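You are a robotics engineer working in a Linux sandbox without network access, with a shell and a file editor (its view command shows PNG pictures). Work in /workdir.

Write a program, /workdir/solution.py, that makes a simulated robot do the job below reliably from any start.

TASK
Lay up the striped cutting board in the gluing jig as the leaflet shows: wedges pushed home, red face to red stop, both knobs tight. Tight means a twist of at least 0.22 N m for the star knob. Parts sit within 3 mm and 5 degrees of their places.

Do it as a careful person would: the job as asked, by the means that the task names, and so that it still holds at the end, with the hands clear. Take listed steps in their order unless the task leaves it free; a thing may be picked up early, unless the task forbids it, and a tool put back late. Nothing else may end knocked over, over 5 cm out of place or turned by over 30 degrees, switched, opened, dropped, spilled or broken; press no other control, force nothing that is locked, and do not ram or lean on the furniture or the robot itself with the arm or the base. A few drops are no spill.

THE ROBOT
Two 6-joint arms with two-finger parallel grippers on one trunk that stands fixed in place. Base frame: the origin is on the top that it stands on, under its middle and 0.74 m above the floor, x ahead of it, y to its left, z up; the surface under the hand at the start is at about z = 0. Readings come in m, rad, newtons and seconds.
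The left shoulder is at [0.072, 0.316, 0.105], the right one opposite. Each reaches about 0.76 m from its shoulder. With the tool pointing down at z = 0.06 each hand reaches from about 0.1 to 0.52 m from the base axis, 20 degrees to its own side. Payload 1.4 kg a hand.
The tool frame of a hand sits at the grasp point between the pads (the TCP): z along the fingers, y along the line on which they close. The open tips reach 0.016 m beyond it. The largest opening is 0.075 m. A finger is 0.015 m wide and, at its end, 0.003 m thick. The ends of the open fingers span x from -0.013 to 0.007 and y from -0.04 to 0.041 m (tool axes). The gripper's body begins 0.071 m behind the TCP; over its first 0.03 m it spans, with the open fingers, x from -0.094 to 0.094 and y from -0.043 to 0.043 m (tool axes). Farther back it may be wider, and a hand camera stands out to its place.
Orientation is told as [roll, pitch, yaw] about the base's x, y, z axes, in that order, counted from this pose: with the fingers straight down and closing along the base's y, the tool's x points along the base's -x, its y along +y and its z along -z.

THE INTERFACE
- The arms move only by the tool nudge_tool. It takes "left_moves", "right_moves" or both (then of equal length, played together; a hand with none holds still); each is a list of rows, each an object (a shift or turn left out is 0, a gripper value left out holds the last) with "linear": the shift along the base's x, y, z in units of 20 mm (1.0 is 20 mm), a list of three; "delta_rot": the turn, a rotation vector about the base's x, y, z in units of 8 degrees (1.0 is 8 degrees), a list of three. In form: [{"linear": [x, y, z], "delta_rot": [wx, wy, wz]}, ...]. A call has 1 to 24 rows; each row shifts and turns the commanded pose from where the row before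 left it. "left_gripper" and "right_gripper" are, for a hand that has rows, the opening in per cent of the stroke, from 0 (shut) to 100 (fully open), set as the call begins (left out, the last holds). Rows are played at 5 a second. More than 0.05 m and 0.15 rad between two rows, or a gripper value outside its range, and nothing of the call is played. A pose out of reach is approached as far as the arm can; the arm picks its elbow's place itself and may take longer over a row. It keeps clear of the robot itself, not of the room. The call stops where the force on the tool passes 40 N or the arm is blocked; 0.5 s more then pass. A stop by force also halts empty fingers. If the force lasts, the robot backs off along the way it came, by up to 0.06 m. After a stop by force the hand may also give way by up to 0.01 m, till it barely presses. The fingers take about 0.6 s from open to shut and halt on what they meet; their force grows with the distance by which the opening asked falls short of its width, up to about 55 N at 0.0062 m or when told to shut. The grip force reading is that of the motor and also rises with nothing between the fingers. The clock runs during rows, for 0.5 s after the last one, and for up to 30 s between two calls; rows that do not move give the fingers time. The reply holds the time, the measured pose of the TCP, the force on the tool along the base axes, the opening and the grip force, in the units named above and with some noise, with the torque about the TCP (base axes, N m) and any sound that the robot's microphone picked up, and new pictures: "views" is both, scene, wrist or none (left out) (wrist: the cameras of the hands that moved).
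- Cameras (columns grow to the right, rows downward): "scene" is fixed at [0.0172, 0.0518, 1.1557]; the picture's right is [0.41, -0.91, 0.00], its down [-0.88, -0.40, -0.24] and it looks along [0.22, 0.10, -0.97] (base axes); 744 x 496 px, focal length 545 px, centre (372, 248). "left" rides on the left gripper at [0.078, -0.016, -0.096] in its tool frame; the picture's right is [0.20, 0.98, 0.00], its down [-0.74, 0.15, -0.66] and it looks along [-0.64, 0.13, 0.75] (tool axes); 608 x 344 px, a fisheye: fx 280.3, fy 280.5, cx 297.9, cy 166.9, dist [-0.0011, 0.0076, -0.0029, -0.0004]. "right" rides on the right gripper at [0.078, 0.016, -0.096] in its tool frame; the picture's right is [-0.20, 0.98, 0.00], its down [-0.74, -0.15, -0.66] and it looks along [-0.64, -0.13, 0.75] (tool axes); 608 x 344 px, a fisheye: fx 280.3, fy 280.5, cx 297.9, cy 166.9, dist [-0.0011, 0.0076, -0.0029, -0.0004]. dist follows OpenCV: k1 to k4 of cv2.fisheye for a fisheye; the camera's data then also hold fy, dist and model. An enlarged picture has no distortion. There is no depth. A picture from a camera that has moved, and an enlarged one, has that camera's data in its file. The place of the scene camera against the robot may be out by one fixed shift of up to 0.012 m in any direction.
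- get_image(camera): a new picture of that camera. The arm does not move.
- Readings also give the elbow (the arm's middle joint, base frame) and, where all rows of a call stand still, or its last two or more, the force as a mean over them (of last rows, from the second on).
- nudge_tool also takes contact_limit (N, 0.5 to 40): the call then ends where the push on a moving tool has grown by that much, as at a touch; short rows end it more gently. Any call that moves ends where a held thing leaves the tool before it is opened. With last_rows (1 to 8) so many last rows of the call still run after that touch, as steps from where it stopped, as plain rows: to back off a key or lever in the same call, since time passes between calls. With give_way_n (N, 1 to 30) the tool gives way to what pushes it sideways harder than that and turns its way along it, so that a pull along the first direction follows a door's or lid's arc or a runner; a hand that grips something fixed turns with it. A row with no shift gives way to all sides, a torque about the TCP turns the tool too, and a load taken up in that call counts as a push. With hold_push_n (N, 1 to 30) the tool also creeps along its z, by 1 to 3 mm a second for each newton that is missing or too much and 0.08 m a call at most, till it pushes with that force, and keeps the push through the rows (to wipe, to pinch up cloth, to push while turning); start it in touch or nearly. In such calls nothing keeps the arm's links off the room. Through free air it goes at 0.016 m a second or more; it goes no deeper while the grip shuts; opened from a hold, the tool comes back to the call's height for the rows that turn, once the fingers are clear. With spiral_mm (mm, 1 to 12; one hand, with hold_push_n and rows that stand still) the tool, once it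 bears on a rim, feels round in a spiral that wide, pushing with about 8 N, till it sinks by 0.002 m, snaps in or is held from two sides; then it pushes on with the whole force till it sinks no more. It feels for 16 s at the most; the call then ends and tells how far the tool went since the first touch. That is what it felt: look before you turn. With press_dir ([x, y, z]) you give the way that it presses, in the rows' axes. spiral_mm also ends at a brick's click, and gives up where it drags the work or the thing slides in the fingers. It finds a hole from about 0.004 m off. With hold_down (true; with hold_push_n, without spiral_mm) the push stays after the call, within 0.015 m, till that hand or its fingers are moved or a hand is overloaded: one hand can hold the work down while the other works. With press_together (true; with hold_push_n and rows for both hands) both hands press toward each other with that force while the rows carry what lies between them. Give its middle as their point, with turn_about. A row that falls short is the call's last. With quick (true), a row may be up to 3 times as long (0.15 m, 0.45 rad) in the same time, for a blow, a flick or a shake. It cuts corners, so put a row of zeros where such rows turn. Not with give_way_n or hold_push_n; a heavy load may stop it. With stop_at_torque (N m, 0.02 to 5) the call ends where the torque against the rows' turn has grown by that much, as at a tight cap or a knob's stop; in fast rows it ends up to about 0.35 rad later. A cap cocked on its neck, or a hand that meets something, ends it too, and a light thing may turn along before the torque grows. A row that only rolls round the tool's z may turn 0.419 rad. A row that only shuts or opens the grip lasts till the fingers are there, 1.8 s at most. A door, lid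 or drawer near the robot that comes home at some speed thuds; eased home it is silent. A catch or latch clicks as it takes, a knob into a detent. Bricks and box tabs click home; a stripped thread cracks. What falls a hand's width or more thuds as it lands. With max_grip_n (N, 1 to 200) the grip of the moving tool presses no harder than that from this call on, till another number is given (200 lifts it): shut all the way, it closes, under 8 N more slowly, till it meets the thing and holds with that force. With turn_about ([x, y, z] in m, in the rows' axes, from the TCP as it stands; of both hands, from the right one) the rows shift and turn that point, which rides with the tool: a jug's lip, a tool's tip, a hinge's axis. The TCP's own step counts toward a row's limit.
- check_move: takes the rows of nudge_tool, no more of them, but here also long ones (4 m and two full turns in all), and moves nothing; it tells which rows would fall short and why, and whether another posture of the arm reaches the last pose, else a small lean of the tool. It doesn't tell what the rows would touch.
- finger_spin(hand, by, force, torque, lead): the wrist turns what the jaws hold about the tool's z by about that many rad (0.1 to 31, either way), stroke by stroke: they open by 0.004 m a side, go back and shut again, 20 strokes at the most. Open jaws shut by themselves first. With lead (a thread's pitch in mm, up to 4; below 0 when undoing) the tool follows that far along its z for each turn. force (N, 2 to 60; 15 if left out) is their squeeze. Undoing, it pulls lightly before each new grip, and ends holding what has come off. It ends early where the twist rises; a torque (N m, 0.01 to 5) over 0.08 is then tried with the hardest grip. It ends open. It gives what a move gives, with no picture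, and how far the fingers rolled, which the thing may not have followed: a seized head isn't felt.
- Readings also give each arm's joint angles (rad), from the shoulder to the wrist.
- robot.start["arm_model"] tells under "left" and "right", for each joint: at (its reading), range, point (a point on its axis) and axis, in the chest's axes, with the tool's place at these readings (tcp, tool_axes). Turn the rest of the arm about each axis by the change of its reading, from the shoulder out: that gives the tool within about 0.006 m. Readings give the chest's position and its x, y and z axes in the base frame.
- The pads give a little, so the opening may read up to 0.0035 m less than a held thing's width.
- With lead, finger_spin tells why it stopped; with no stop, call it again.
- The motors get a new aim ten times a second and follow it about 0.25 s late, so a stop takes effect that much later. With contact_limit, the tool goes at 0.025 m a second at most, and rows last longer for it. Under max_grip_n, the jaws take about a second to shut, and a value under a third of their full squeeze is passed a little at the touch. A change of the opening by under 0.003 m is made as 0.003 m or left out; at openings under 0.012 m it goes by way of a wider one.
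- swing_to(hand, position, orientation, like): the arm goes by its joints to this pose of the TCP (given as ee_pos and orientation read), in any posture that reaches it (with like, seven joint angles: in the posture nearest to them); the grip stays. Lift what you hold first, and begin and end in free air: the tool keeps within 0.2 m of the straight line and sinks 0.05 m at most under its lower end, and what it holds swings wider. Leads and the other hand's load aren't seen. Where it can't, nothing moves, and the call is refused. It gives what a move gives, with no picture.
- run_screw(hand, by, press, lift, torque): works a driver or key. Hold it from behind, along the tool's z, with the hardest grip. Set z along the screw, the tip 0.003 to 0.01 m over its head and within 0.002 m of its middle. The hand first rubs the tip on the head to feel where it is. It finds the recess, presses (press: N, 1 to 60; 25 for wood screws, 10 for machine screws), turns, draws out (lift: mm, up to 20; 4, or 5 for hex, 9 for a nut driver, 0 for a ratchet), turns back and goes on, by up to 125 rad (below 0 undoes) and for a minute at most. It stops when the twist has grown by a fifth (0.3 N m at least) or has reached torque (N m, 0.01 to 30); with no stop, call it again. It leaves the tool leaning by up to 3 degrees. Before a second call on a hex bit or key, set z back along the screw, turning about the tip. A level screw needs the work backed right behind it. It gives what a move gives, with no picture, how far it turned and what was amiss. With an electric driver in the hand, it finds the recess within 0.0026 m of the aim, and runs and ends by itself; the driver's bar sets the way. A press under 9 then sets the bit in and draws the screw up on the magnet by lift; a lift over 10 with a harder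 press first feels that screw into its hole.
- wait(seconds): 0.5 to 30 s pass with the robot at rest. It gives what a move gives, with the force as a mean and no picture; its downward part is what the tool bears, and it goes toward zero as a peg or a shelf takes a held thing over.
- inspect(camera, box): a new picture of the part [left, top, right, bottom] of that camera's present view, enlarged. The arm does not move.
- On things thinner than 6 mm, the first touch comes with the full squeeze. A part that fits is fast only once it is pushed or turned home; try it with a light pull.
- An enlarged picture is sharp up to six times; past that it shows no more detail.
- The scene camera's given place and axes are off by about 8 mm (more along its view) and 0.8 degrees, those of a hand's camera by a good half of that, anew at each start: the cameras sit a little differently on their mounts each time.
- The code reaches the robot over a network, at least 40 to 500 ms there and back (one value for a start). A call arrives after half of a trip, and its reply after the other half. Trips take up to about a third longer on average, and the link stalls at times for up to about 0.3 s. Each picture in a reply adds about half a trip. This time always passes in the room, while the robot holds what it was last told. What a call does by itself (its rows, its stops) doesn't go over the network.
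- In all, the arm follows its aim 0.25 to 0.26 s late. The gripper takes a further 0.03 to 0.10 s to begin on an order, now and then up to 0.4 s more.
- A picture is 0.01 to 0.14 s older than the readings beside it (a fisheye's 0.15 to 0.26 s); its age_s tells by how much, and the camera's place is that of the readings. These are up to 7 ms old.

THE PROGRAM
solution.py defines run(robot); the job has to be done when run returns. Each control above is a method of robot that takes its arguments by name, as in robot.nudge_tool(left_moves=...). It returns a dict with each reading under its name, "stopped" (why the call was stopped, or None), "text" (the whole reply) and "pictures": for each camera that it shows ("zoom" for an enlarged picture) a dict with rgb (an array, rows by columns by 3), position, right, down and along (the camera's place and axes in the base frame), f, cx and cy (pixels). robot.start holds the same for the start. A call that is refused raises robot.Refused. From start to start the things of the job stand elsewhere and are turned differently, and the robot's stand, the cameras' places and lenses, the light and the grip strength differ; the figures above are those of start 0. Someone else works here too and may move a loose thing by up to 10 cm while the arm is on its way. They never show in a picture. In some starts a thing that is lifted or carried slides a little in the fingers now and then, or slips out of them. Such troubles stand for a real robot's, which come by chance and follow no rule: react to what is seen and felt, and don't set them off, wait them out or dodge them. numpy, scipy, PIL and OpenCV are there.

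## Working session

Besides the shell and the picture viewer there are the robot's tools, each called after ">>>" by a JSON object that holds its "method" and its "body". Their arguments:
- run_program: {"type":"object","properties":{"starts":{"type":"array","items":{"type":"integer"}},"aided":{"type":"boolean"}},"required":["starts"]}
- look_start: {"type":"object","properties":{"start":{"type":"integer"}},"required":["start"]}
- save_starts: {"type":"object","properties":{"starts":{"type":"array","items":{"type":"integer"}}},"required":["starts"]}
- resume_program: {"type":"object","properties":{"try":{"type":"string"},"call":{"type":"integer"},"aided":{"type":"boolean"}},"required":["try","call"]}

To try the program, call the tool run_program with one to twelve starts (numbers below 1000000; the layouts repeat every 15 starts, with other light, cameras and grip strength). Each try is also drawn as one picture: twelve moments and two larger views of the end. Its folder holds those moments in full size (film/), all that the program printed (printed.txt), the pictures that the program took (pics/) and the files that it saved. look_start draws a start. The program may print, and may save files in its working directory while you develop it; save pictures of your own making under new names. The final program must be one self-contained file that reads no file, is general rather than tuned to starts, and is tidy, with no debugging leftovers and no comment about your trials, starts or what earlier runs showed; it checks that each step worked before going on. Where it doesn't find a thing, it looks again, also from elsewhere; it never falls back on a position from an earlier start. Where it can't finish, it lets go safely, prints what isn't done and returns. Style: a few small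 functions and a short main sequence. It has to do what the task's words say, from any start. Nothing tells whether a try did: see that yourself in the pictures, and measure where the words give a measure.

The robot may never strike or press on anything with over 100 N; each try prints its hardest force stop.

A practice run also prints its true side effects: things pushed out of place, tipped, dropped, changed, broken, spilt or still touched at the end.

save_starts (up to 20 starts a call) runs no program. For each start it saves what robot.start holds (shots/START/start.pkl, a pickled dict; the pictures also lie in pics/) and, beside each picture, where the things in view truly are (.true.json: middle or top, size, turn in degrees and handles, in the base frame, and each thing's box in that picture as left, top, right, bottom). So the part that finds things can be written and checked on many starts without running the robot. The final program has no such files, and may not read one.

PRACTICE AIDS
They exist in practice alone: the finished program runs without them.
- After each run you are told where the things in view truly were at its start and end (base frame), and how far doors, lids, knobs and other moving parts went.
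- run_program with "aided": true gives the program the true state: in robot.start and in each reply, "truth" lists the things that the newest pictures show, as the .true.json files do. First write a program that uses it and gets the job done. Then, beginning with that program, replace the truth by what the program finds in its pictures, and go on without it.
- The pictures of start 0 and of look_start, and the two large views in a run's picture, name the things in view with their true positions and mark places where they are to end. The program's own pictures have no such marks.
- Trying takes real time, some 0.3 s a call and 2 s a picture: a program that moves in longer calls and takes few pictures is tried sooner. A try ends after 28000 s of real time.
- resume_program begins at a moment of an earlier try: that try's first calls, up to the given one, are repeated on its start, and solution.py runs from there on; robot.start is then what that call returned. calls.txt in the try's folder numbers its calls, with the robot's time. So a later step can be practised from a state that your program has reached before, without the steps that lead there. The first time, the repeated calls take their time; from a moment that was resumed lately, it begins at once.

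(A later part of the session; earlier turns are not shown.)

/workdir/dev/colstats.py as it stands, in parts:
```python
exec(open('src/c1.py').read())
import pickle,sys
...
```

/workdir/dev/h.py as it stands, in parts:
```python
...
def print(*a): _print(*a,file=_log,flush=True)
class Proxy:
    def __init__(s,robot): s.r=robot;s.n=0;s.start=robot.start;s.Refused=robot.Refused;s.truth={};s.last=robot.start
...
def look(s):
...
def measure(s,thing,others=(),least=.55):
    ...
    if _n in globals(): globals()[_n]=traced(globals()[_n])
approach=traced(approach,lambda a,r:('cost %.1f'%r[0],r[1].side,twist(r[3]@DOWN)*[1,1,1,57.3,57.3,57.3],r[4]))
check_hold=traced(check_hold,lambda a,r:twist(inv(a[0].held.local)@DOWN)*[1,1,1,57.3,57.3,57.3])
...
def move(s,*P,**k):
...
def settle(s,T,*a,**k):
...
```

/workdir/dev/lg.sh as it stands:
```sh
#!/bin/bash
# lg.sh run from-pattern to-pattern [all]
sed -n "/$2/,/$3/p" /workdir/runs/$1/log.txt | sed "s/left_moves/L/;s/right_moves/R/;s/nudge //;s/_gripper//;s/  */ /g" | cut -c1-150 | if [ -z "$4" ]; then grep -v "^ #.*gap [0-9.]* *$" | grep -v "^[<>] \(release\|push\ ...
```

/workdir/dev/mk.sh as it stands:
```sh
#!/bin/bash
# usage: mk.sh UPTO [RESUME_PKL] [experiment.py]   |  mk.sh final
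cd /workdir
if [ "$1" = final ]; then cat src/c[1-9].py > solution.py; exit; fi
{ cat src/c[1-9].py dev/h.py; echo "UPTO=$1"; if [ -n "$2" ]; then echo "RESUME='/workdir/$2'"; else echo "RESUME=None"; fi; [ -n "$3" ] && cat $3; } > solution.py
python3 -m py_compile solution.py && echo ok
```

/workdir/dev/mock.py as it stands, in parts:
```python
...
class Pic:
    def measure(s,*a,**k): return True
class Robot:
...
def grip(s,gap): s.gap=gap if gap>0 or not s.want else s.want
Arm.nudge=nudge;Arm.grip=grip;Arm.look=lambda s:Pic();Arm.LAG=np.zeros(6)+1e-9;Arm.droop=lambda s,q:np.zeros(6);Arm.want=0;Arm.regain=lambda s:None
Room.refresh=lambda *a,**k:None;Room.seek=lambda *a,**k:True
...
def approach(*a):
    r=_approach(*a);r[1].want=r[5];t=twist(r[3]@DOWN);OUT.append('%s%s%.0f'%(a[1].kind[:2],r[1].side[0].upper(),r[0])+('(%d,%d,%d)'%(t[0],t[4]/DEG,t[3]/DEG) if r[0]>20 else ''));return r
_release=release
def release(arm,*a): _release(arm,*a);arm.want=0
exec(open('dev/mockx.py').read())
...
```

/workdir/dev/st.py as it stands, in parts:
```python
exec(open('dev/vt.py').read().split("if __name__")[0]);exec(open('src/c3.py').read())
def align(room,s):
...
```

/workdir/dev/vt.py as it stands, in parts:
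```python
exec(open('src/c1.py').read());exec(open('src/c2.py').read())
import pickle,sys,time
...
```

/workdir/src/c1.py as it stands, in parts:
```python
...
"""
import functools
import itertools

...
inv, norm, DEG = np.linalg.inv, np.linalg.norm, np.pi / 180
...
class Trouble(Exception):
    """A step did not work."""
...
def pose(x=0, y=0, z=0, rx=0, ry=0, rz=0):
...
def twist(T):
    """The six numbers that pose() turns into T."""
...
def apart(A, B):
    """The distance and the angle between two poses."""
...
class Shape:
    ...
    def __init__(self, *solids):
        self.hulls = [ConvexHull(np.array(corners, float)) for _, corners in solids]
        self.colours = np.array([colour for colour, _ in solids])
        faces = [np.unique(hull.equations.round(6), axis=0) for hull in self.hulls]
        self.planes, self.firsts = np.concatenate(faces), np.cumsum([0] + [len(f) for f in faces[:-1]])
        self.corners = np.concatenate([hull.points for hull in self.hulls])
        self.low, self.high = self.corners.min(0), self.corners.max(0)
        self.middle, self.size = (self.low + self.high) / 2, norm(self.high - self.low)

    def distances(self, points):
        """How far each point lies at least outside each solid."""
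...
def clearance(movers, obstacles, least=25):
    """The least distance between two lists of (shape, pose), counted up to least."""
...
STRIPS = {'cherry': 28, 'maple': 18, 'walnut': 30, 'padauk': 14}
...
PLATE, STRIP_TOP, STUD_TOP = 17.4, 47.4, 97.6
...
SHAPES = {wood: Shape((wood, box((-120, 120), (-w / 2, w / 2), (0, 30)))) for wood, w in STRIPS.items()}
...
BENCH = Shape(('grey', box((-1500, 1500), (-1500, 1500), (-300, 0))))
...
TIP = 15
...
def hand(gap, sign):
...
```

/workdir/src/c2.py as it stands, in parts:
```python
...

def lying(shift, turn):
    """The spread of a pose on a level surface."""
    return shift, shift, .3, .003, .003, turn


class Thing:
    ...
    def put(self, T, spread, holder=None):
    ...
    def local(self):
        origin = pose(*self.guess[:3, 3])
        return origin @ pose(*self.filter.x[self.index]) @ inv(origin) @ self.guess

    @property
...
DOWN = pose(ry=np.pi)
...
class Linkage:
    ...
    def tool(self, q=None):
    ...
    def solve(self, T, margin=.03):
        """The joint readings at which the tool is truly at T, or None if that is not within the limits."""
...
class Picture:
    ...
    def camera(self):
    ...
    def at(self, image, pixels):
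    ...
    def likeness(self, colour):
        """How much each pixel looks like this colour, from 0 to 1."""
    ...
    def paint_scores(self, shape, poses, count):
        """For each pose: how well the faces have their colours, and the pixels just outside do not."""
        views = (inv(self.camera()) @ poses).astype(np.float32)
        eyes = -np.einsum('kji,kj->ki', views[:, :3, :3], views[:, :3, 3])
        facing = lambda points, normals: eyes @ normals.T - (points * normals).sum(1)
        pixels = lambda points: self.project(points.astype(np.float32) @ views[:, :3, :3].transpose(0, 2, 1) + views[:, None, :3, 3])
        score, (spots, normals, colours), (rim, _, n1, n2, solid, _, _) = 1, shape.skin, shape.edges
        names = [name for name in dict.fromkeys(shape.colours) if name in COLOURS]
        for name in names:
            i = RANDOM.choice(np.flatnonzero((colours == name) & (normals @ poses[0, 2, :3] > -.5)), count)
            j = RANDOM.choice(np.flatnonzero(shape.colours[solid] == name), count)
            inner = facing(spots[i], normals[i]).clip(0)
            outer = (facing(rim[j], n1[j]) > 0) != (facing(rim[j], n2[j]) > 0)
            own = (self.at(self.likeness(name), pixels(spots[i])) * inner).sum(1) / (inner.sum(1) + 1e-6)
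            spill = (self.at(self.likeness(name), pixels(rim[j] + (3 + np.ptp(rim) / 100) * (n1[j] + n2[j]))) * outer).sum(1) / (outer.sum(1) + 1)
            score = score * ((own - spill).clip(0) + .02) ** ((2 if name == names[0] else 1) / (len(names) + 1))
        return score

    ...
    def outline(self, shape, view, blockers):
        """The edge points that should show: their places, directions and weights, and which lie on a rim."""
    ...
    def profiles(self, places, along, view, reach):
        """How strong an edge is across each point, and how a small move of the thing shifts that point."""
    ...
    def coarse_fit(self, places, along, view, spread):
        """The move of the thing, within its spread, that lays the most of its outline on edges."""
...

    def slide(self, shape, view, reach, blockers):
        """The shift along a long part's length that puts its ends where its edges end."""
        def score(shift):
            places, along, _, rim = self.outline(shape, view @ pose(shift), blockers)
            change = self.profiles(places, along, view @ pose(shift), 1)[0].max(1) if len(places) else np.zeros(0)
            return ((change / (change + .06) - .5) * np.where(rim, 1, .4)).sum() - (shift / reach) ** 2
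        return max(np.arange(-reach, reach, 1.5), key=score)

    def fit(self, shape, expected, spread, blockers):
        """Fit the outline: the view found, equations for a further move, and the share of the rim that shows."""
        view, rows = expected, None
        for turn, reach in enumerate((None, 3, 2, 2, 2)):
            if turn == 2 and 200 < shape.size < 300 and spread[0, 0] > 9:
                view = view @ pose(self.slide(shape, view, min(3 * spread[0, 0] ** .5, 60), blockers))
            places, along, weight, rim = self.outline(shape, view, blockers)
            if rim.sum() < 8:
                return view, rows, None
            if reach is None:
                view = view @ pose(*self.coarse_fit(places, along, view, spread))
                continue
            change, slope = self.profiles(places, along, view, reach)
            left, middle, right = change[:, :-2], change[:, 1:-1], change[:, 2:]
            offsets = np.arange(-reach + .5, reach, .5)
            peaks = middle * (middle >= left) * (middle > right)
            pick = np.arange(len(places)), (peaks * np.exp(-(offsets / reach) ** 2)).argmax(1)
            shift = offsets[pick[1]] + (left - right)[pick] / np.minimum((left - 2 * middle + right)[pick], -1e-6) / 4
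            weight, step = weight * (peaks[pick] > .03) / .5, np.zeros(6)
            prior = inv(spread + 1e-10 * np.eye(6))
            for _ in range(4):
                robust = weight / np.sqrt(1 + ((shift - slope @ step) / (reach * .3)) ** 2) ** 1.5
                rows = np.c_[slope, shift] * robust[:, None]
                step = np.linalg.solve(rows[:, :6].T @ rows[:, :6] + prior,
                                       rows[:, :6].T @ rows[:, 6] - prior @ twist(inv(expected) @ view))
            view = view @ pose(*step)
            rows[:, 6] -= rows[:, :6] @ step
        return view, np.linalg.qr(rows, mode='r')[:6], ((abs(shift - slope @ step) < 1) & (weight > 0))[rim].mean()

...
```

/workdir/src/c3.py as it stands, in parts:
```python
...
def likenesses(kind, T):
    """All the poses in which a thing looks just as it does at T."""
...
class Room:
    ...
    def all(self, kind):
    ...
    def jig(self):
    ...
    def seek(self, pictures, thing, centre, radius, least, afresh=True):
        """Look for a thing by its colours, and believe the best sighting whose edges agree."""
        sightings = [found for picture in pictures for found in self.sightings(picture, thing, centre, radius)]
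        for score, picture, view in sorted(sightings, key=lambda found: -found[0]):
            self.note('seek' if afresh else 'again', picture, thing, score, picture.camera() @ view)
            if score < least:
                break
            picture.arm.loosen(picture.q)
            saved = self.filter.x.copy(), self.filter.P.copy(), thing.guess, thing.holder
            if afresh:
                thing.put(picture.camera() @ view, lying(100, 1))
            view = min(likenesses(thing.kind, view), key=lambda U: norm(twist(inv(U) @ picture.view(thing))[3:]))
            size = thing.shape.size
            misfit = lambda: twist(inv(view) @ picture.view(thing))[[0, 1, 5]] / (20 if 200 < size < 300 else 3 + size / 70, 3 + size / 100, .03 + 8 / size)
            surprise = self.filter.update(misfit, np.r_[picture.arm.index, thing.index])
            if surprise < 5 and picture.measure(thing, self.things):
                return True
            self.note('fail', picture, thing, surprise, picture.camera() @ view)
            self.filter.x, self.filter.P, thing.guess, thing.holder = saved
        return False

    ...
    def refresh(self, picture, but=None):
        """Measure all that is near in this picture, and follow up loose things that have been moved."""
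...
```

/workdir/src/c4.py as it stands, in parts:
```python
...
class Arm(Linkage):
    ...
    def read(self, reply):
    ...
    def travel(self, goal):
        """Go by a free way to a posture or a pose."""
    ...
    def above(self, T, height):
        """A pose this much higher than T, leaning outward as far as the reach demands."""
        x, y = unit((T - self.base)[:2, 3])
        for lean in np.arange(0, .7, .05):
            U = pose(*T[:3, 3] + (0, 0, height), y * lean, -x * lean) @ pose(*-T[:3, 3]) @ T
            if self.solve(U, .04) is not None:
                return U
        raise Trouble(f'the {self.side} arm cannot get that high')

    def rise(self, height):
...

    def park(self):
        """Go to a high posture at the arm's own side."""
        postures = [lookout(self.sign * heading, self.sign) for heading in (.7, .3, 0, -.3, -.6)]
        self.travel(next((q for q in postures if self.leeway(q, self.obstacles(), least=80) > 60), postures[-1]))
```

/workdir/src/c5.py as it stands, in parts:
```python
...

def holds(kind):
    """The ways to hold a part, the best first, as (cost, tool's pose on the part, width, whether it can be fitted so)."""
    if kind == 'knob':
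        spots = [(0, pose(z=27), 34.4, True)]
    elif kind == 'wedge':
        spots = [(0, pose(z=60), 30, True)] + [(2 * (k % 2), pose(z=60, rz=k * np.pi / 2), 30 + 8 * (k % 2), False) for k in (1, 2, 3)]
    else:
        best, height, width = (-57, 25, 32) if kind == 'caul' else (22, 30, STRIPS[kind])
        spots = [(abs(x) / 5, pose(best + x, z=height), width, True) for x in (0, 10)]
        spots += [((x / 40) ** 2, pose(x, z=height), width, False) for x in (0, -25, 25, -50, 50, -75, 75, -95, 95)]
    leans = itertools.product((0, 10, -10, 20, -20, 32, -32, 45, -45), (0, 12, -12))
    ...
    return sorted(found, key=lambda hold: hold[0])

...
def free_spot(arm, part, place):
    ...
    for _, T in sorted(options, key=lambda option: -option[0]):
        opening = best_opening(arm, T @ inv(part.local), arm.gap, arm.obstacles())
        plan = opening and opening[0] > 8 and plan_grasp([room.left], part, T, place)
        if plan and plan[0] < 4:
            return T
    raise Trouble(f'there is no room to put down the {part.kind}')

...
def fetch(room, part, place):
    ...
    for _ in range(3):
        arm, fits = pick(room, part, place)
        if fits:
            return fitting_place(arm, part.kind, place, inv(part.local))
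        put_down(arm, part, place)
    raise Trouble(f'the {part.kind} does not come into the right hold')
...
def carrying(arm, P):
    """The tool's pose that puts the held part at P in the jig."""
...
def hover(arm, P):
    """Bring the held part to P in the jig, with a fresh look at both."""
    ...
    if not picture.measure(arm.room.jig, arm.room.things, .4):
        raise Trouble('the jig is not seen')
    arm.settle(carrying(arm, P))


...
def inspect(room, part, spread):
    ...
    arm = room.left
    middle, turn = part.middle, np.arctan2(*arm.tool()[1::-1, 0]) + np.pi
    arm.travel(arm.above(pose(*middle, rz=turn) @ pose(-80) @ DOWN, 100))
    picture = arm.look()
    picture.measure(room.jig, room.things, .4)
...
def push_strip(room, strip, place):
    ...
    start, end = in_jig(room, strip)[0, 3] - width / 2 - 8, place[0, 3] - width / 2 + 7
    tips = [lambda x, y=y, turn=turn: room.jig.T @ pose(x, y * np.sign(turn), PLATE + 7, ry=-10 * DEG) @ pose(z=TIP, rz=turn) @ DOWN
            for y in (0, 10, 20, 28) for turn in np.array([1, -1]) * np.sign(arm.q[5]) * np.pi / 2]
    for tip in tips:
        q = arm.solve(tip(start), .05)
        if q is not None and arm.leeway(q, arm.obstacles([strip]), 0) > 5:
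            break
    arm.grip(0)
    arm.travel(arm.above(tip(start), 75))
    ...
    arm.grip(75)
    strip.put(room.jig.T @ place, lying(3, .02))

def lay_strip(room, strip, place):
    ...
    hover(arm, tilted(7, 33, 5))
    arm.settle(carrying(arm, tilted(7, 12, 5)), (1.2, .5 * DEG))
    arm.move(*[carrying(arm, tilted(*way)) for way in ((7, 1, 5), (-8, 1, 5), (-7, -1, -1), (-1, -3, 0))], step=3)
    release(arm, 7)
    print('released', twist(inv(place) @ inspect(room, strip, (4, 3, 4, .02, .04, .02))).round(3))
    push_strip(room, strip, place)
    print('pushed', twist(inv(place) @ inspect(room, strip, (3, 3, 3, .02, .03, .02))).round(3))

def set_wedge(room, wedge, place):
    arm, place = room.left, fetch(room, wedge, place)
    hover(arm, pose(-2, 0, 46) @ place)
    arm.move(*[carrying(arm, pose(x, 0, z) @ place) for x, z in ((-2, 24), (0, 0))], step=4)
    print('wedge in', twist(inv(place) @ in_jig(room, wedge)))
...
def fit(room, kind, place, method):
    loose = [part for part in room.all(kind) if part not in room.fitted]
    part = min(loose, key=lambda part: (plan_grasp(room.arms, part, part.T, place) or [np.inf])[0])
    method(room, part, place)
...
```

View /workdir/dev/m1.png

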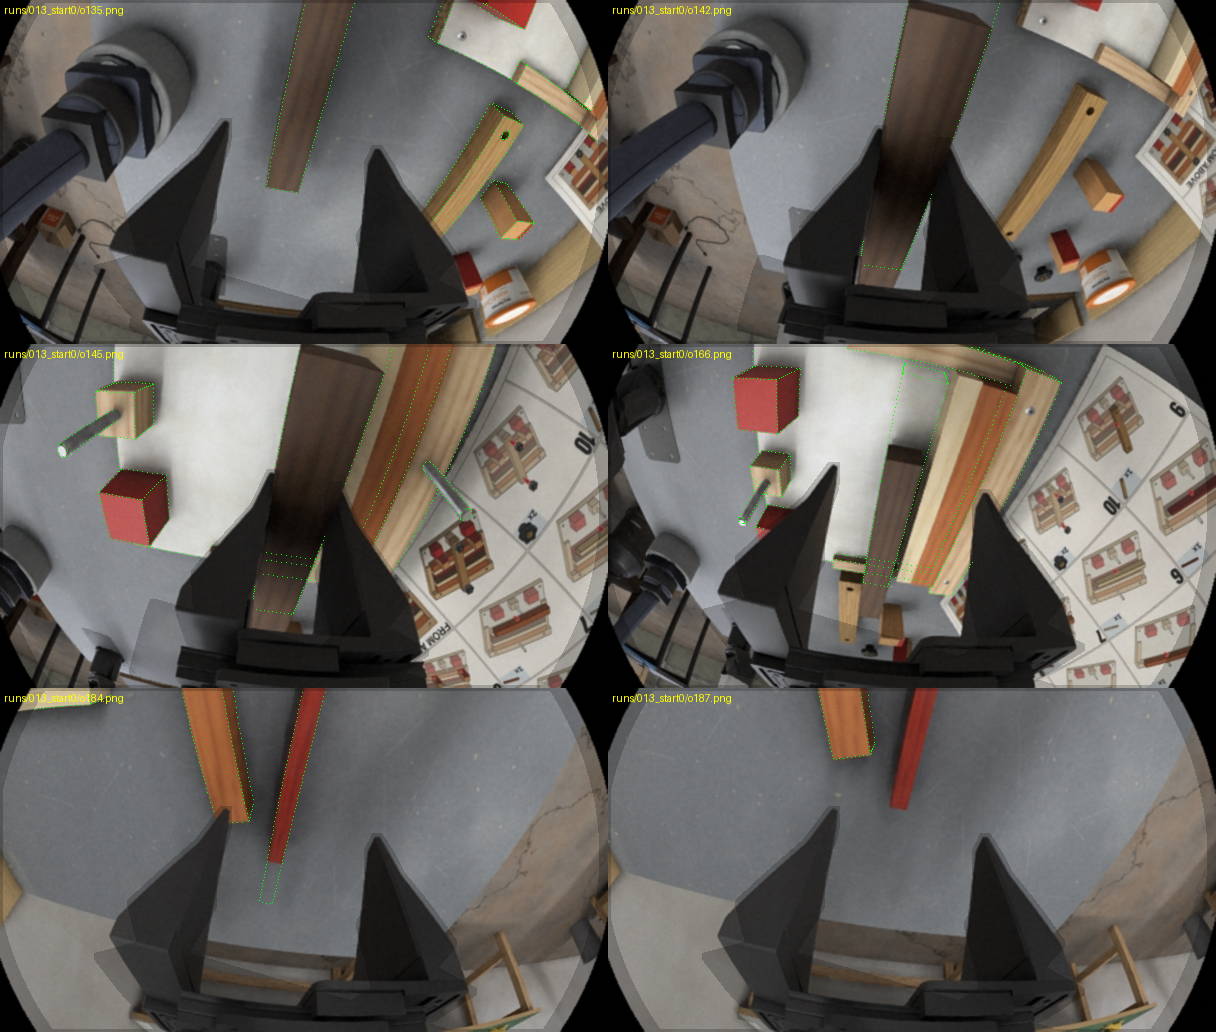

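```bash
cd /workdir; python3 - <<'E'
s=open('src/c1.py').read()
s=s.replace("""        self.middle, self.size = (self.low + self.high) / 2, norm(self.high - self.low)
""","""        self.middle, self.size = (self.low + self.high) / 2, norm(self.high - self.low)
        self.long = self.high[0] > 5 * self.high[1]
""")
open('src/c1.py','w').write(s)

s=open('src/c2.py').read()
s=s.replace('''def lying(shift, turn):
    """The spread of a pose on a level surface."""
    return shift, shift, .3, .003, .003, turn
''','''def lying(T, shift, turn):
    """The spread, along its own axes, of a pose on a level surface."""
    up = abs(T[2, :3]) > .7
    return np.r_[np.where(up, .3, shift), np.where(up, turn, .003)]
''')
s=s.replace("""        origin = pose(*self.guess[:3, 3])
        return origin @ pose(*self.filter.x[self.index]) @ inv(origin) @ self.guess
""","""        return self.guess @ pose(*self.filter.x[self.index])
""")
s=s.replace("""            spill = (self.at(self.likeness(name), pixels(rim[j] + (3 + np.ptp(rim) / 100) * (n1[j] + n2[j]))) * outer).sum(1) / (outer.sum(1) + 1)
""","""            beside = pixels(rim[j] + (3 + np.ptp(rim) / 100) * (n1[j] + n2[j]))
            spill = (self.at(self.likeness(name), beside) * (.4 + .6 * self.at(self.clear, beside)) * outer).sum(1) / (outer.sum(1) + 1)
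""")
a=s.index("    def slide(self");b=s.index("            change, slope = self.profiles(places, along, view, reach)")
s=s[:a]+'''    def slide(self, shape, view, spread, blockers):
        """The shift of a long part along its length that puts its ends where its edges end."""
        def score(shift):
            places, along, _, rim = self.outline(shape, view @ pose(shift), blockers)
            change = self.profiles(places, along, view @ pose(shift), 1)[0].max(1) if len(places) else np.zeros(0)
            return ((change / (change + .05) - .5) * np.where(rim, 1, .4)).sum() - (shift / spread) ** 2 / 4
        rough = max(np.arange(-1, 1, 6 / min(3 * spread, 150)) * min(3 * spread, 150), key=score)
        return max(rough + np.arange(-12, 12, 1.2), key=score)

    def fit(self, shape, expected, spread, blockers):
        """Fit the outline: the view found, equations for a further move, and the share of the rim that shows."""
        view, rows, lengthwise = expected, None, spread[0, 0] ** .5 * shape.long
        narrow = np.diag([3 / max(lengthwise, 3), 1, 1, 1, 1, 1])
        for turn, reach in enumerate((None, 3, 2, 3, 2, 2)):
            if turn == 3 and lengthwise > 3:
                view = view @ pose(self.slide(shape, view, lengthwise, blockers))
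            places, along, weight, rim = self.outline(shape, view, blockers)
            if rim.sum() < 8:
                return view, rows, None
            if reach is None:
                view = view @ pose(*self.coarse_fit(places, along, view, narrow @ spread @ narrow))
                continue
'''+s[b:]
open('src/c2.py','w').write(s)

s=open('src/c3.py').read()
s=s.replace("thing.put(picture.camera() @ view, lying(100, 1))","thing.put(picture.camera() @ view, lying(picture.camera() @ view, 100, 1))")
s=s.replace("(20 if 200 < size < 300 else 3 + size / 70,","(50 if thing.shape.long else 3 + size / 70,")
open('src/c3.py','w').write(s)

s=open('src/c4.py').read()
s=s.replace("""            if self.solve(U, .04) is not None:
                return U
        raise Trouble(f'the {self.side} arm cannot get that high')
""","""            if self.solve(U, .04) is not None:
                return U
        return pose(z=height) @ T
""")
s=s.replace("""    def park(self):""","""    def first_free(self, poses, obstacles, gap=None):
        \"\"\"The number of the first of these poses that is within reach and leaves room.\"\"\"
        for number, T in enumerate(poses):
            q = self.solve(T, .04)
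            if q is not None and self.leeway(q, obstacles, gap) > 5:
                return number
        raise Trouble(f'there is no room for the {self.side} hand')

    def park(self):""")
open('src/c4.py','w').write(s)

s=open('src/c5.py').read()
a=s.index("def holds(kind)");b=s.index("def release(")
s=s[:a]+'''Hold = collections.namedtuple('Hold', 'cost reach seat width fits')
Plan = collections.namedtuple('Plan', 'cost arm hold gap part_pose tool_pose')


@functools.cache
def holds(kind):
    """The ways to hold a part, the best first.  The tool's pose on the part is reach at first, and seat once the
    pads have turned the part square to them; fits tells whether it can be fitted in that hold."""
    if kind == 'knob':
        spots = [(0, pose(z=27), 34.4, True)]
    elif kind == 'wedge':
        spots = [(2 * (k % 2), pose(z=60, rz=k * np.pi / 2), 30 + 8 * (k % 2), k == 0) for k in range(4)]
    else:
        best, height, width = (-57, 25, 32) if kind == 'caul' else (22, 30, STRIPS[kind])
        spots = [(abs(x) / 5, pose(best + x, z=height), width, True) for x in (0, 10)]
        spots += [((x / 40) ** 2, pose(x, z=height), width, False) for x in (0, -25, 25, -50, 50, -75, 75, -95, 95)]
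    found = []
    for (cost, T, width, fits), lean, roll in itertools.product(spots, (0, 10, -10, 20, -20, 32, -32, 45, -45), (0, 11, -11, 22, -22, 32, -32)):
        reach, seat = [T @ pose(z=-10, rx=r * DEG) @ pose(ry=lean * DEG) @ pose(z=10) @ DOWN for r in (roll, 0)]
        found.append(Hold(cost + abs(lean) / 8 + abs(roll) / 4, reach, seat, width, fits and abs(lean) <= 10 * (kind != 'knob')))
    return sorted(found, key=lambda hold: hold.cost)


def best_opening(arm, T, width, obstacles):
    """The leeway of the open hand at T, and the gap that gives it."""
    q = arm.solve(T, .05)
    if q is None or arm.solve(pose(z=30) @ T, .02) is None:
        return -1, 0
    obstacles = obstacles + [(BENCH, pose(z=-3))]
    return max((arm.leeway(q, obstacles, gap, least=10), gap) for gap in np.minimum(width + np.array([28, 18, 11, 6]), 75))


def fitting_place(arm, kind, place, seat):
    """The way round in which a part that is held like this can be brought to its place in the jig, or None."""
    options = [(q, P) for P in likenesses(kind, place) for q in [arm.solve(arm.room.jig.T @ P @ seat, .12)] if q is not None]
    return min(options, key=lambda option: abs(option[0][5]))[1] if options and arm.side == 'left' else None


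def plan_grasp(arms, part, T, place):
    """The best way to take a part that lies at T.  One that needs a second grasp before fitting costs over 25."""
    best = Plan(np.inf, *[None] * 5)
    for hold, arm in itertools.product(holds(part.kind), arms):
        if hold.cost < best.cost:
            direct = hold.fits and fitting_place(arm, part.kind, place, hold.seat) is not None
            cost = hold.cost + (0 if direct else 25 + (arm.side == 'right'))
            for U in likenesses(part.kind, T) if cost < best.cost else ():
                leeway, gap = best_opening(arm, U @ hold.reach, hold.width, arm.obstacles([part]) + [(part.shape, U)])
                total = cost + max(8 - leeway, 0) ** 2 / 2 + abs(arm.solve(U @ hold.reach)[5]) / 2 if leeway > 1 else np.inf
                if total < best.cost:
                    best = Plan(total, arm, hold, gap, U, U @ hold.reach)
    return best


def still_there(picture, part):
    """Look whether a part lies as it did, but for a shift along its length."""
    part.put(part.T, np.maximum(lying(part.T, 2.5, .04), (50 * part.shape.long, 0, 0, 0, 0, 0)))
    return picture.measure(part, picture.arm.room.things, .65)


def approach(room, part, place):
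    """Bring an open hand close over the part, looking at it twice on the way; returns the plan for the grasp."""
    for _ in range(6):
        plan = plan_grasp(room.arms, part, part.T, place)
        arm = plan.arm
        if arm is None:
            raise Trouble(f'no hand can get at the {part.kind}')
        room.arms[arm is room.left].park()
        arm.grip(75)
        arm.travel(arm.above(plan.tool_pose, 90))
        for height in (90, 30):
            picture = arm.look()
            room.refresh(picture, part)
            if not (height < 90 and still_there(picture, part) or room.seek([picture], part, part.middle, 130, .3)):
                raise Trouble(f'the {part.kind} is gone')
            before, plan = plan, plan_grasp([arm], part, part.T, place)
            if plan.arm is None or (apart(plan.tool_pose, before.tool_pose) > (height / 3, .4)).any():
                break
            if height < 90:
                return plan
            arm.move(pose(z=30) @ plan.tool_pose)
        arm.rise(50)
    raise Trouble(f'the {part.kind} is not seen well')


def check_hold(arm):
    """Look where the held part sits in the hand; it may have slid."""
    part, picture = arm.held, arm.look()
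    for shift, turn, least in ((2, .03, .8), (7, .15, .55)):
        part.put(part.local, (40 if part.shape.long else shift, .7, shift, .01, turn, .007), arm)
        if picture.measure(part, least=least):
            return picture
    raise Trouble(f'the {part.kind} is not in the hand as it should be')


def pick(room, part, place):
    """Take the part and lift it; returns the arm that has it."""
    _, arm, hold, gap, _, T = approach(room, part, place)
    arm.grip(gap)
    arm.settle(pose(z=24) @ T, (2, DEG))
    arm.move(T, step=6)
    if abs((arm.tool() - T)[2, 3]) > 7:
        raise Trouble(f'a finger has landed on something at the {part.kind}')
    arm.grip(0)
    if not -4.5 < arm.gap - hold.width < 2.5:
        raise Trouble(f'the fingers have missed the {part.kind}')
    part.put(pose(*(inv(arm.tool()) @ T)[:3, 3] * (1, 0, 1)) @ inv(hold.seat), np.zeros(6), arm)
    arm.held = part
    arm.rise(122)
    check_hold(arm)
    return arm


def fit_to_place(arm, place):
    """The held part's place, the right way round, if it can be fitted as it is held; else None."""
    kind, seat = arm.held.kind, inv(arm.held.local)
    if any((apart(hold.seat, seat) < (11, .2)).all() for hold in holds(kind) if hold.fits):
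        return fitting_place(arm, kind, place, seat)
    return None


'''+s[b:]
s=s.replace("""        opening = best_opening(arm, T @ inv(part.local), arm.gap, arm.obstacles())
        plan = opening and opening[0] > 8 and plan_grasp([room.left], part, T, place)
        if plan and plan[0] < 4:
            return T
""","""        leeway, _ = best_opening(arm, T @ inv(part.local), arm.gap, arm.obstacles())
        if leeway > 8 and plan_grasp([room.left], part, T, place).cost < 3:
            return T
""")
s=s.replace("""        arm, fits = pick(room, part, place)
        if fits:
            return fitting_place(arm, part.kind, place, inv(part.local))
""","""        arm = pick(room, part, place)
        if fit_to_place(arm, place) is not None:
            return fit_to_place(arm, place)
""")
s=s.replace("""        raise Trouble('the jig is not seen')
    arm.settle(carrying(arm, P))
""","""        raise Trouble('the jig is not seen')
""")
s=s.replace("""    middle, turn = part.middle, np.arctan2(*arm.tool()[1::-1, 0]) + np.pi
    arm.travel(arm.above(pose(*middle, rz=turn) @ pose(-80) @ DOWN, 100))
""","""    turn = np.arctan2(*arm.tool()[1::-1, 0])
    views = [arm.above(pose(*part.middle, rz=turn + more) @ pose(-back) @ DOWN, 100)
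             for back in ((80, 40, 0) if part.shape.long else (20, 0)) for more in (np.pi, 0, 2.5, -2.5)]
    arm.travel(views[arm.first_free(views, arm.obstacles())])
""")
s=s.replace("""    for tip in tips:
        q = arm.solve(tip(start), .05)
        if q is not None and arm.leeway(q, arm.obstacles([strip]), 0) > 5:
            break
""","""    tip = tips[arm.first_free([tip(start) for tip in tips], arm.obstacles([strip]), 0)]
""")
s=s.replace("strip.put(room.jig.T @ place, lying(3, .02))","strip.put(room.jig.T @ place, lying(place, 3, .02))")
s=s.replace("(4, 3, 4, .02, .04, .02)","(20, 3, 4, .02, .04, .02)").replace("(3, 3, 3, .02, .03, .02)","(2.5, 3, 3, .02, .03, .02)")
s=s.replace("(1.2, .5 * DEG))","(1.6, .7 * DEG))")
s=s.replace("""    hover(arm, pose(-2, 0, 46) @ place)
""","""    hover(arm, pose(-2, 0, 50) @ place)
    arm.settle(carrying(arm, pose(-2, 0, 41) @ place))
""")
s=s.replace("(plan_grasp(room.arms, part, part.T, place) or [np.inf])[0]","plan_grasp(room.arms, part, part.T, place).cost")
open('src/c5.py','w').write(s)
s=open('src/c1.py').read().replace("import functools\n","import collections\nimport functools\n");open('src/c1.py','w').write(s)
s=open('dev/h.py').read()
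s=s.replace("('cost %.1f'%r[0],r[1].side,twist(r[3]@DOWN)*[1,1,1,57.3,57.3,57.3],r[4])","('cost %.1f'%r.cost,r.arm.side,twist(r.hold.reach@DOWN)*[1,1,1,57.3,57.3,57.3],r.gap)")
open('dev/h.py','w').write(s)
s=open('dev/mock.py').read()
s=s.replace("r[1].want=r[5];t=twist(r[3]@DOWN)","r[1].want=r.hold.width;t=twist(r.hold.reach@DOWN)").replace("if r[0]>20","if r[0]>4").replace("    def measure(s,*a,**k): return True","    def __init__(s,arm): s.arm=arm\n    def measure(s,*a,**k): return True").replace("lambda s:Pic()","lambda s:Pic(s)")
open('dev/mock.py','w').write(s)
E
cat > dev/mall.sh <<'E'
#!/bin/bash
cd /workdir; export OMP_NUM_THREADS=1; python3 dev/mock.py 0$1 1$1 2$1 3$1 4$1 5$1 6$1 7$1 > dev/o1 2>&1 & python3 dev/mock.py 8$1 9$1 10$1 11$1 12$1 13$1 14$1 > dev/o2 2>&1; wait; cat dev/o1 dev/o2
E
chmod +x dev/mall.sh; dev/mall.sh; dev/mk.sh 8
```

```text
0 6s rows 1231 chL0 maL0 waL0 paL0 maL27(-26,-9,0) maL2 chL0 FAIL there is no room for the left hand @['lay_strip:1110', 'push_strip:1090', 'first_free:832']
1 6s rows 1390 chL0 maL0 waR27(22,0,0) waL0 paL6(22,0,-21) maL0 chL0 FAIL there is no room for the left hand @['lay_strip:1110', 'push_strip:1090', 'first_free:832']
2 3s rows 1148 chL0 maL0 waL2 paL0 maL4(33,9,0) chL2 FAIL there is no room for the left hand @['lay_strip:1110', 'push_strip:1090', 'first_free:832']
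3 3s rows 1181 chL0 maL2 waL0 paL0 maL3 chL0 FAIL there is no room for the left hand @['lay_strip:1110', 'push_strip:1090', 'first_free:832']
4 3s rows 1162 chL0 maL4 waL1 paL0 maL12(20,-9,-31) chL0 FAIL there is no room for the left hand @['lay_strip:1110', 'push_strip:1090', 'first_free:832']
5 2s rows 1190 chL0 maL0 waL0 paL0 maL2 chL0 FAIL there is no room for the left hand @['lay_strip:1110', 'push_strip:1090', 'first_free:832']
6 3s rows 1134 chL0 maL0 waL0 paL2 maL0 chL2 FAIL there is no room for the left hand @['lay_strip:1110', 'push_strip:1090', 'first_free:832']
7 8s rows 1314 chL4 maL0 waL0 paL0 maL36(-30,-31,-21) maL2 chL32(-7,-45,0) chL0 FAIL there is no room for the left hand @['lay_strip:1110', 'push_strip:1090', 'first_free:832']
8 5s rows 1186 chL0 maL0 waL0 paL0 maL13(20,-9,-31) chL1 FAIL there is no room for the left hand @['lay_strip:1110', 'push_strip:1090', 'first_free:832']
9 5s rows 1266 chL0 maL0 waL2 paL0 maL29(-5,-32,0) maL2 chL0 FAIL there is no room for the left hand @['lay_strip:1110', 'push_strip:1090', 'first_free:832']
10 3s rows 1172 chL0 maL0 waL1 paL0 maL1 chL0 FAIL there is no room for the left hand @['lay_strip:1110', 'push_strip:1090', 'first_free:832']
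11 6s rows 1270 chL0 maL0 waL1 paL0 maL35(16,-31,-21) maL0 chL0 FAIL there is no room for the left hand @['lay_strip:1110', 'push_strip:1090', 'first_free:832']
12 5s rows 1385 chL0 maL0 waR26(22,0,0) waL2 paL0 maL1 chL0 FAIL there is no room for the left hand @['lay_strip:1110', 'push_strip:1090', 'first_free:832']
13 3s rows 1201 chL0 maL3 waL0 paL0 maL4 chL0 FAIL there is no room for the left hand @['lay_strip:1110', 'push_strip:1090', 'first_free:832']
14 3s rows 1137 chL0 maL1 waL1 paL0 maL0 chL0 FAIL there is no room for the left hand @['lay_strip:1110', 'push_strip:1090', 'first_free:832']
ok
```

```bash
cd /workdir; cat > dev/t3.py <<'E'
exec(open('dev/vt.py').read().split("if __name__")[0])
for roll in(4,7,10):
  for turn in(np.pi/2,):
    print(roll,[(y,round(clearance([(s,pose(-153,y,PLATE+7,ry=-roll*DEG)@pose(z=TIP,rz=turn)@DOWN) for s in hand(0,1)],[(SHAPES['jig'],pose())]),1)) for y in range(-30,31,6)])
E
OMP_NUM_THREADS=1 python3 dev/t3.py
```

```text
4 [(-30, np.float64(1.1)), (-24, np.float64(1.1)), (-18, np.float64(1.1)), (-12, np.float64(1.1)), (-6, np.float64(1.1)), (0, np.float64(1.1)), (6, np.float64(1.1)), (12, np.float64(1.4)), (18, np.float64(7.2)), (24, np.float64(8.0)), (30, np.float64(8.0))]
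7 [(-30, np.float64(-0.8)), (-24, np.float64(-0.8)), (-18, np.float64(-0.8)), (-12, np.float64(-0.8)), (-6, np.float64(-0.8)), (0, np.float64(-0.8)), (6, np.float64(-0.8)), (12, np.float64(1.2)), (18, np.float64(6.1)), (24, np.float64(6.2)), (30, np.float64(6.2))]
10 [(-30, np.float64(-4.8)), (-24, np.float64(-4.8)), (-18, np.float64(-4.8)), (-12, np.float64(-4.8)), (-6, np.float64(-4.8)), (0, np.float64(-4.8)), (6, np.float64(-3.3)), (12, np.float64(1.2)), (18, np.float64(4.4)), (24, np.float64(4.4)), (30, np.float64(4.4))]
```

```bash
cd /workdir; python3 - <<'E'
s=open('src/c5.py').read()
s=s.replace("lambda x, y=y, turn=turn: room.jig.T @ pose(x, y * np.sign(turn), PLATE + 7, ry=-10 * DEG)","lambda x, y=y, lean=lean, turn=turn: room.jig.T @ pose(x, y * np.sign(turn), PLATE + 7, ry=-lean * DEG)")
s=s.replace("for y in (0, 10, 20, 28) for turn","for y, lean in ((0, 10), (10, 10), (21, 10), (21, 6), (21, 2)) for turn")
open('src/c5.py','w').write(s)
E
dev/mall.sh | cut -c1-200; dev/mk.sh 8
```

```text
0 9s rows 1936 chL0 maL0 waL0 paL0 maL27(-26,-9,0) maL2 chL0 weR27(0,0,0) weL1 weR28(1,0,15) weL1
1 7s rows 1921 chL0 maL0 waR27(22,0,0) waL0 paL6(22,0,-21) maL0 chL0 weL4(-1,-9,10) weR30(-5,-32,0) weL1
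2 5s rows 1800 chL0 maL0 waL2 paL0 maL4(33,9,0) chL2 weL26(1,0,15) weL1 weR28(-1,-9,0) weL2
3 5s rows 1630 chL0 maL2 waL0 paL0 maL3 chL0 weL7(-1,-9,21) weL27(1,0,15) weL1
4 6s rows 1804 chL0 maL4 waL1 paL0 maL12(20,-9,-31) chL0 weR26(0,0,0) weL1 weR29(3,0,31) weL0
5 4s rows 1673 chL0 maL0 waL0 paL0 maL2 chL0 weL1 weL27(1,0,15) weL1
6 6s rows 1570 chL0 maL0 waL0 paL2 maL0 chL2 weL0 weL29(0,-7,-7) weL1
7 8s rows 1360 chL4 maL0 waL0 paL0 maL36(-30,-31,-21) maL0 chL32(-7,-45,0) chL1 FAIL a place is out of reach for the left arm @['set_wedge:1115', 'fetch:1042', 'pick:978', 'approach:19', 'approach:950
8 7s rows 1647 chL0 maL0 waL0 paL0 maL13(20,-9,-31) chL1 weL20(0,0,0) weL26(1,0,15) weL1
9 6s rows 1892 chL0 maL0 waL2 paL0 maL29(-5,-32,0) maL0 chL0 weL25(0,0,0) weL1 weR26(0,0,0) weL2
10 4s rows 1718 chL0 maL0 waL1 paL0 maL1 chL0 weL1 weR26(0,0,0) weL2
11 9s rows 1919 chL0 maL0 waL1 paL0 maL35(16,-31,-21) maL0 chL0 weL25(0,0,0) weL1 weR35(0,-35,-35) weL1
12 8s rows 2085 chL0 maL0 waR26(22,0,0) waL2 paL0 maL1 chL0 weR27(0,0,0) weL2 weR29(-3,-19,0) weL0
13 6s rows 1742 chL0 maL3 waL0 paL0 maL4 chL0 weL4(-1,-9,10) weR26(0,0,0) weL1
14 4s rows 1615 chL0 maL1 waL1 paL0 maL0 chL0 weL0 weR30(0,-17,0) weL1
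ok
```

>>> {"method": "run_program", "body": {"starts": [0]}}

```text
start 0: the program ran to its end; ended at 445 s after 188 calls; force stops 0; side effects: none; picture: runs/014_start0/film.png
truly, at the start (base frame, m): cherry strip middle [0.308, 0.511, 0.015], turned -74.0 degrees; maple strip middle [0.231, -0.075, 0.015], turned 96.0 degrees; walnut strip middle [0.142, 0.052, 0.015], turned -89.0 degrees; padauk strip middle [0.232, 0.544, 0.015], turned -91.0 degrees; maple strip middle [0.521, 0.519, 0.015], turned 179.0 degrees; cherry strip middle [0.188, 0.405, 0.015], turned 88.0 degrees; wedge middle [0.453, -0.183, 0.033], turned -151.0 degrees; wedge middle [0.409, -0.042, 0.033], turned 90.0 degrees; oak caul middle [0.334, -0.06, 0.013], turned 0.0 degrees; star knob middle [0.387, -0.244, 0.012], turned 105.0 degrees; star knob middle [0.495, -0.294, 0.012], turned -11.0 degrees; lid middle [0.637, -0.26, 0.088], turned -90.0 degrees; hand cleaner tub middle [0.637, -0.26, 0.045], turned -90.0 degrees
truly, at the end (base frame, m): cherry strip middle [0.421, 0.229, 0.033], turned 90.0 degrees; maple strip middle [0.398, 0.231, 0.033], turned 90.0 degrees; walnut strip middle [0.374, 0.229, 0.033], turned -90.0 degrees; padauk strip middle [0.352, 0.23, 0.033], turned 90.0 degrees; maple strip middle [0.521, 0.519, 0.015], turned 179.0 degrees; cherry strip middle [0.188, 0.405, 0.015], turned 88.0 degrees; wedge middle [0.453, -0.183, 0.033], turned -151.0 degrees; wedge middle [0.409, -0.042, 0.033], turned 90.0 degrees; oak caul middle [0.334, -0.06, 0.013], turned 0.0 degrees; star knob middle [0.387, -0.244, 0.012], turned 105.0 degrees; star knob middle [0.495, -0.294, 0.012], turned -11.0 degrees; narrow rail middle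 [0.172, -0.691, 0.01], turned -89.0 degrees; leaflet middle [0.594, 0.2, 0.133], turned -95.0 degrees; wide rail middle [0.172, -0.774, 0.01], turned -91.0 degrees; narrow rail middle [0.172, -0.862, 0.01], turned -88.0 degrees
FAIL Trouble('the maple is gone')
fitted 4 calls 188 cpu 45
```

```bash
cd /workdir; dev/lg.sh 014_start0 "checkpoint c0" "Traceback" | grep -v " miss\|measure.* \(jig\|wedge\|caul\)\|settled\|^> \|< hover" ; python3 dev/mont.py dev/m1.png 2 1 $(ls runs/014_start0/o*.png | tail -1) $(ls runs/014_start0/pics/*left.png | tail -1)
```

```text
=== checkpoint c0 call 33
=== fit cherry
 measure#37 padauk True share 1.00 moved [ 0.3 -2.63 -1.65 -0.05 0.16 -0.11]
 measure#37 maple True share 1.00 moved [ 1.45 -0.63 0.57 -0.01 -0.14 -0.11]
 measure#37 cherry True share 0.81 moved [ 0.31 0.43 -0.32 0.06 0.03 0.03]
 seek #37 cherry 0.71 [300.87 512.04] -74
 measure#37 cherry True share 1.00 moved [ 2.72 -0.75 -0.05 -0.01 0. -0.28]
 measure#39 padauk True share 0.99 moved [-1.81 0.87 -0.01 0.04 0.02 -0.06]
 measure#39 maple True share 1.00 moved [ 0.21 -0.56 -0.33 0.11 -0.04 -0.16]
 measure#39 cherry True share 1.00 moved [ 0.03 -0.11 -0.29 0.05 0.07 0.01]
 measure#39 cherry True share 1.00 moved [-0.36 -0.24 -0.11 0. 0.01 -0.08]
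< approach cpu 1.1 ('cost 0.5', 'left', array([22., 0., 30., 0., 0., 0.]), np.int64(56))
 measure#49 cherry True share 1.00 moved [ 1.3 0.66 -0.76 -0.25 -0.13 -0.15]
< check_hold cpu 0.1 [21.25 -0.74 32.12 0.25 0.13 0.14]
 measure#53 cherry True share 0.96 moved [-3.96 -0.98 2.57 0.4 0.08 0.23]
< check_hold cpu 0.1 [25.17 0.33 29.59 -0.15 0.05 -0.08]
 measure#61 cherry True share 0.99 moved [ 2.62 0.68 -2.6 0.18 -0.86 0.01]
released [ 0.29 -7.9 -0.04 0.01 0. -0. ]
 measure#74 cherry True share 0.97 moved [-0.53 -1.2 1.23 0.49 0.88 -0. ]
pushed [-0.52 -1.23 1.24 0.01 0.02 -0. ]
=== checkpoint c1 call 74
=== fit maple
 measure#77 walnut True share 1.00 moved [-1.25 2.2 0.87 0.11 0.26 -0.15]
 seek #77 maple 0.77 [ 229.62 -132.55] -84
 measure#77 maple True share 0.99 moved [-53.84 0.37 0.02 -0. -0. -0.05]
 measure#79 walnut True share 0.97 moved [-0.65 1.2 0.45 0.07 0.12 -0.09]
 measure#79 maple True share 0.97 moved [-0.04 -0.13 0.13 -0.09 -0.01 0.04]
< approach cpu 1.4 ('cost 0.1', 'left', array([22., 0., 30., 0., 0., 0.]), np.int64(46))
 measure#87 maple True share 1.00 moved [ 5.37 1.06 0.48 -0.21 0.79 -0.47]
< check_hold cpu 0.1 [14.74 -1.03 26.1 0.21 -0.79 0.45]
 measure#90 maple True share 1.00 moved [ 1.95 -0.25 -1.95 0.06 -2.76 0.32]
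< check_hold cpu 0.1 [14.11 -0.83 27.39 0.16 1.96 0.14]
 measure#99 maple True share 0.98 moved [-5.7 -1.47 -0.95 -0.26 -1.4 -0.4 ]
released [ -0.18 -12.24 -1.98 -0.01 -0.01 -0.01]
 measure#108 maple True share 0.94 moved [ 0.1 -1.51 -2.56 -0.19 -0.47 -0.09]
pushed [ 0.09 -1.53 -2.54 -0. -0.01 -0. ]
=== checkpoint c2 call 108
=== fit walnut
 measure#111 maple True share 0.92 moved [-1.49 -0.31 2.8 -0.29 0.83 0.18]
 seek #111 walnut 0.79 [134.97 44.73] -88
 measure#111 walnut True share 0.92 moved [-1.58 0.08 0.04 -0. -0. -1.19]
 measure#113 walnut False share 0.57 moved [0. 0. 0. 0. 0. 0.]
 seek #113 walnut 0.80 [134.79 -12.75] -88
 measure#113 walnut True share 0.58 moved [-58.7 0.65 0.04 -0.01 -0.01 -0.65]
< approach cpu 1.4 ('cost 0.1', 'left', array([22., 0., 30., 0., 0., 0.]), np.int64(58))
 measure#120 walnut True share 1.00 moved [-2.29 0.02 4.19 0.05 1.33 -0.33]
< check_hold cpu 0.1 [25.11 0.15 25.36 -0.05 -1.33 0.32]
 measure#123 walnut True share 1.00 moved [-1.77 -0.08 0.43 0.06 -0.29 -0.13]
< check_hold cpu 0.1 [27. 0.31 24.79 -0.11 -1.04 0.45]
 measure#132 walnut True share 0.98 moved [ 0.93 0.29 -2.19 0.15 -0.68 -0.27]
released [ 0.02 -10.2 0.68 0.01 0.01 0.01]
 measure#147 walnut True share 0.99 moved [-0.49 -1.17 1.66 0.73 0.72 0.02]
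pushed [-0.49 -1.18 1.66 0.01 0.01 0. ]
=== checkpoint c3 call 147
=== fit padauk
 measure#151 maple True share 1.00 moved [ 0.58 -0.24 0.47 -0. -0.09 -0.03]
 measure#151 cherry True share 0.92 moved [-0.51 0.48 -0.63 -0.01 0.02 -0.08]
 seek #151 padauk 0.65 [225.37 543.87] -92
 measure#151 padauk True share 1.00 moved [ 2.49 0.78 -0.03 0. -0. 0.46]
 measure#153 maple True share 0.93 moved [ 0.84 -3.27 -0.32 -0.19 -0.02 -0.27]
 measure#153 cherry True share 0.98 moved [-0.52 0.5 -0.65 0.04 0.01 -0.06]
 measure#153 padauk True share 0.96 moved [-0.75 0.03 -0.11 0.01 -0.01 -0.03]
< approach cpu 1.0 ('cost 0.2', 'left', array([22., 0., 30., 0., 0., 0.]), np.int64(42))
 measure#160 padauk True share 1.00 moved [ 6.71 0.61 -1.02 -0.71 0.17 -0.24]
< check_hold cpu 0.1 [14.39 -0.94 31.93 0.71 -0.17 0.23]
 measure#164 padauk True share 1.00 moved [ 1.31 0.09 -0.43 0.02 -0.32 -0.07]
< check_hold cpu 0.1 [13.26 -1. 32.28 0.69 0.15 0.3 ]
 measure#172 padauk True share 0.98 moved [-6.79 -1.75 9.3 1.36 -0.54 -0.23]
released [ -0.98 -11.2 7.56 0.02 -0.01 -0.01]
 measure#185 padauk True share 0.68 moved [-0.72 -2. 0.91 0.36 0.55 0.05]
pushed [-0.72 -2. 0.91 0.01 0.01 0. ]
=== checkpoint c4 call 185
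=== fit maple
 seek #188 maple 0.91 [654.97 541.17] 0
 measure#188 maple False share 0.45 moved [-0. 0. 0. 0. 0. 0.]
 fail #188 maple 0.00 [654.97 541.17] 0
Traceback (most recent call last):
```

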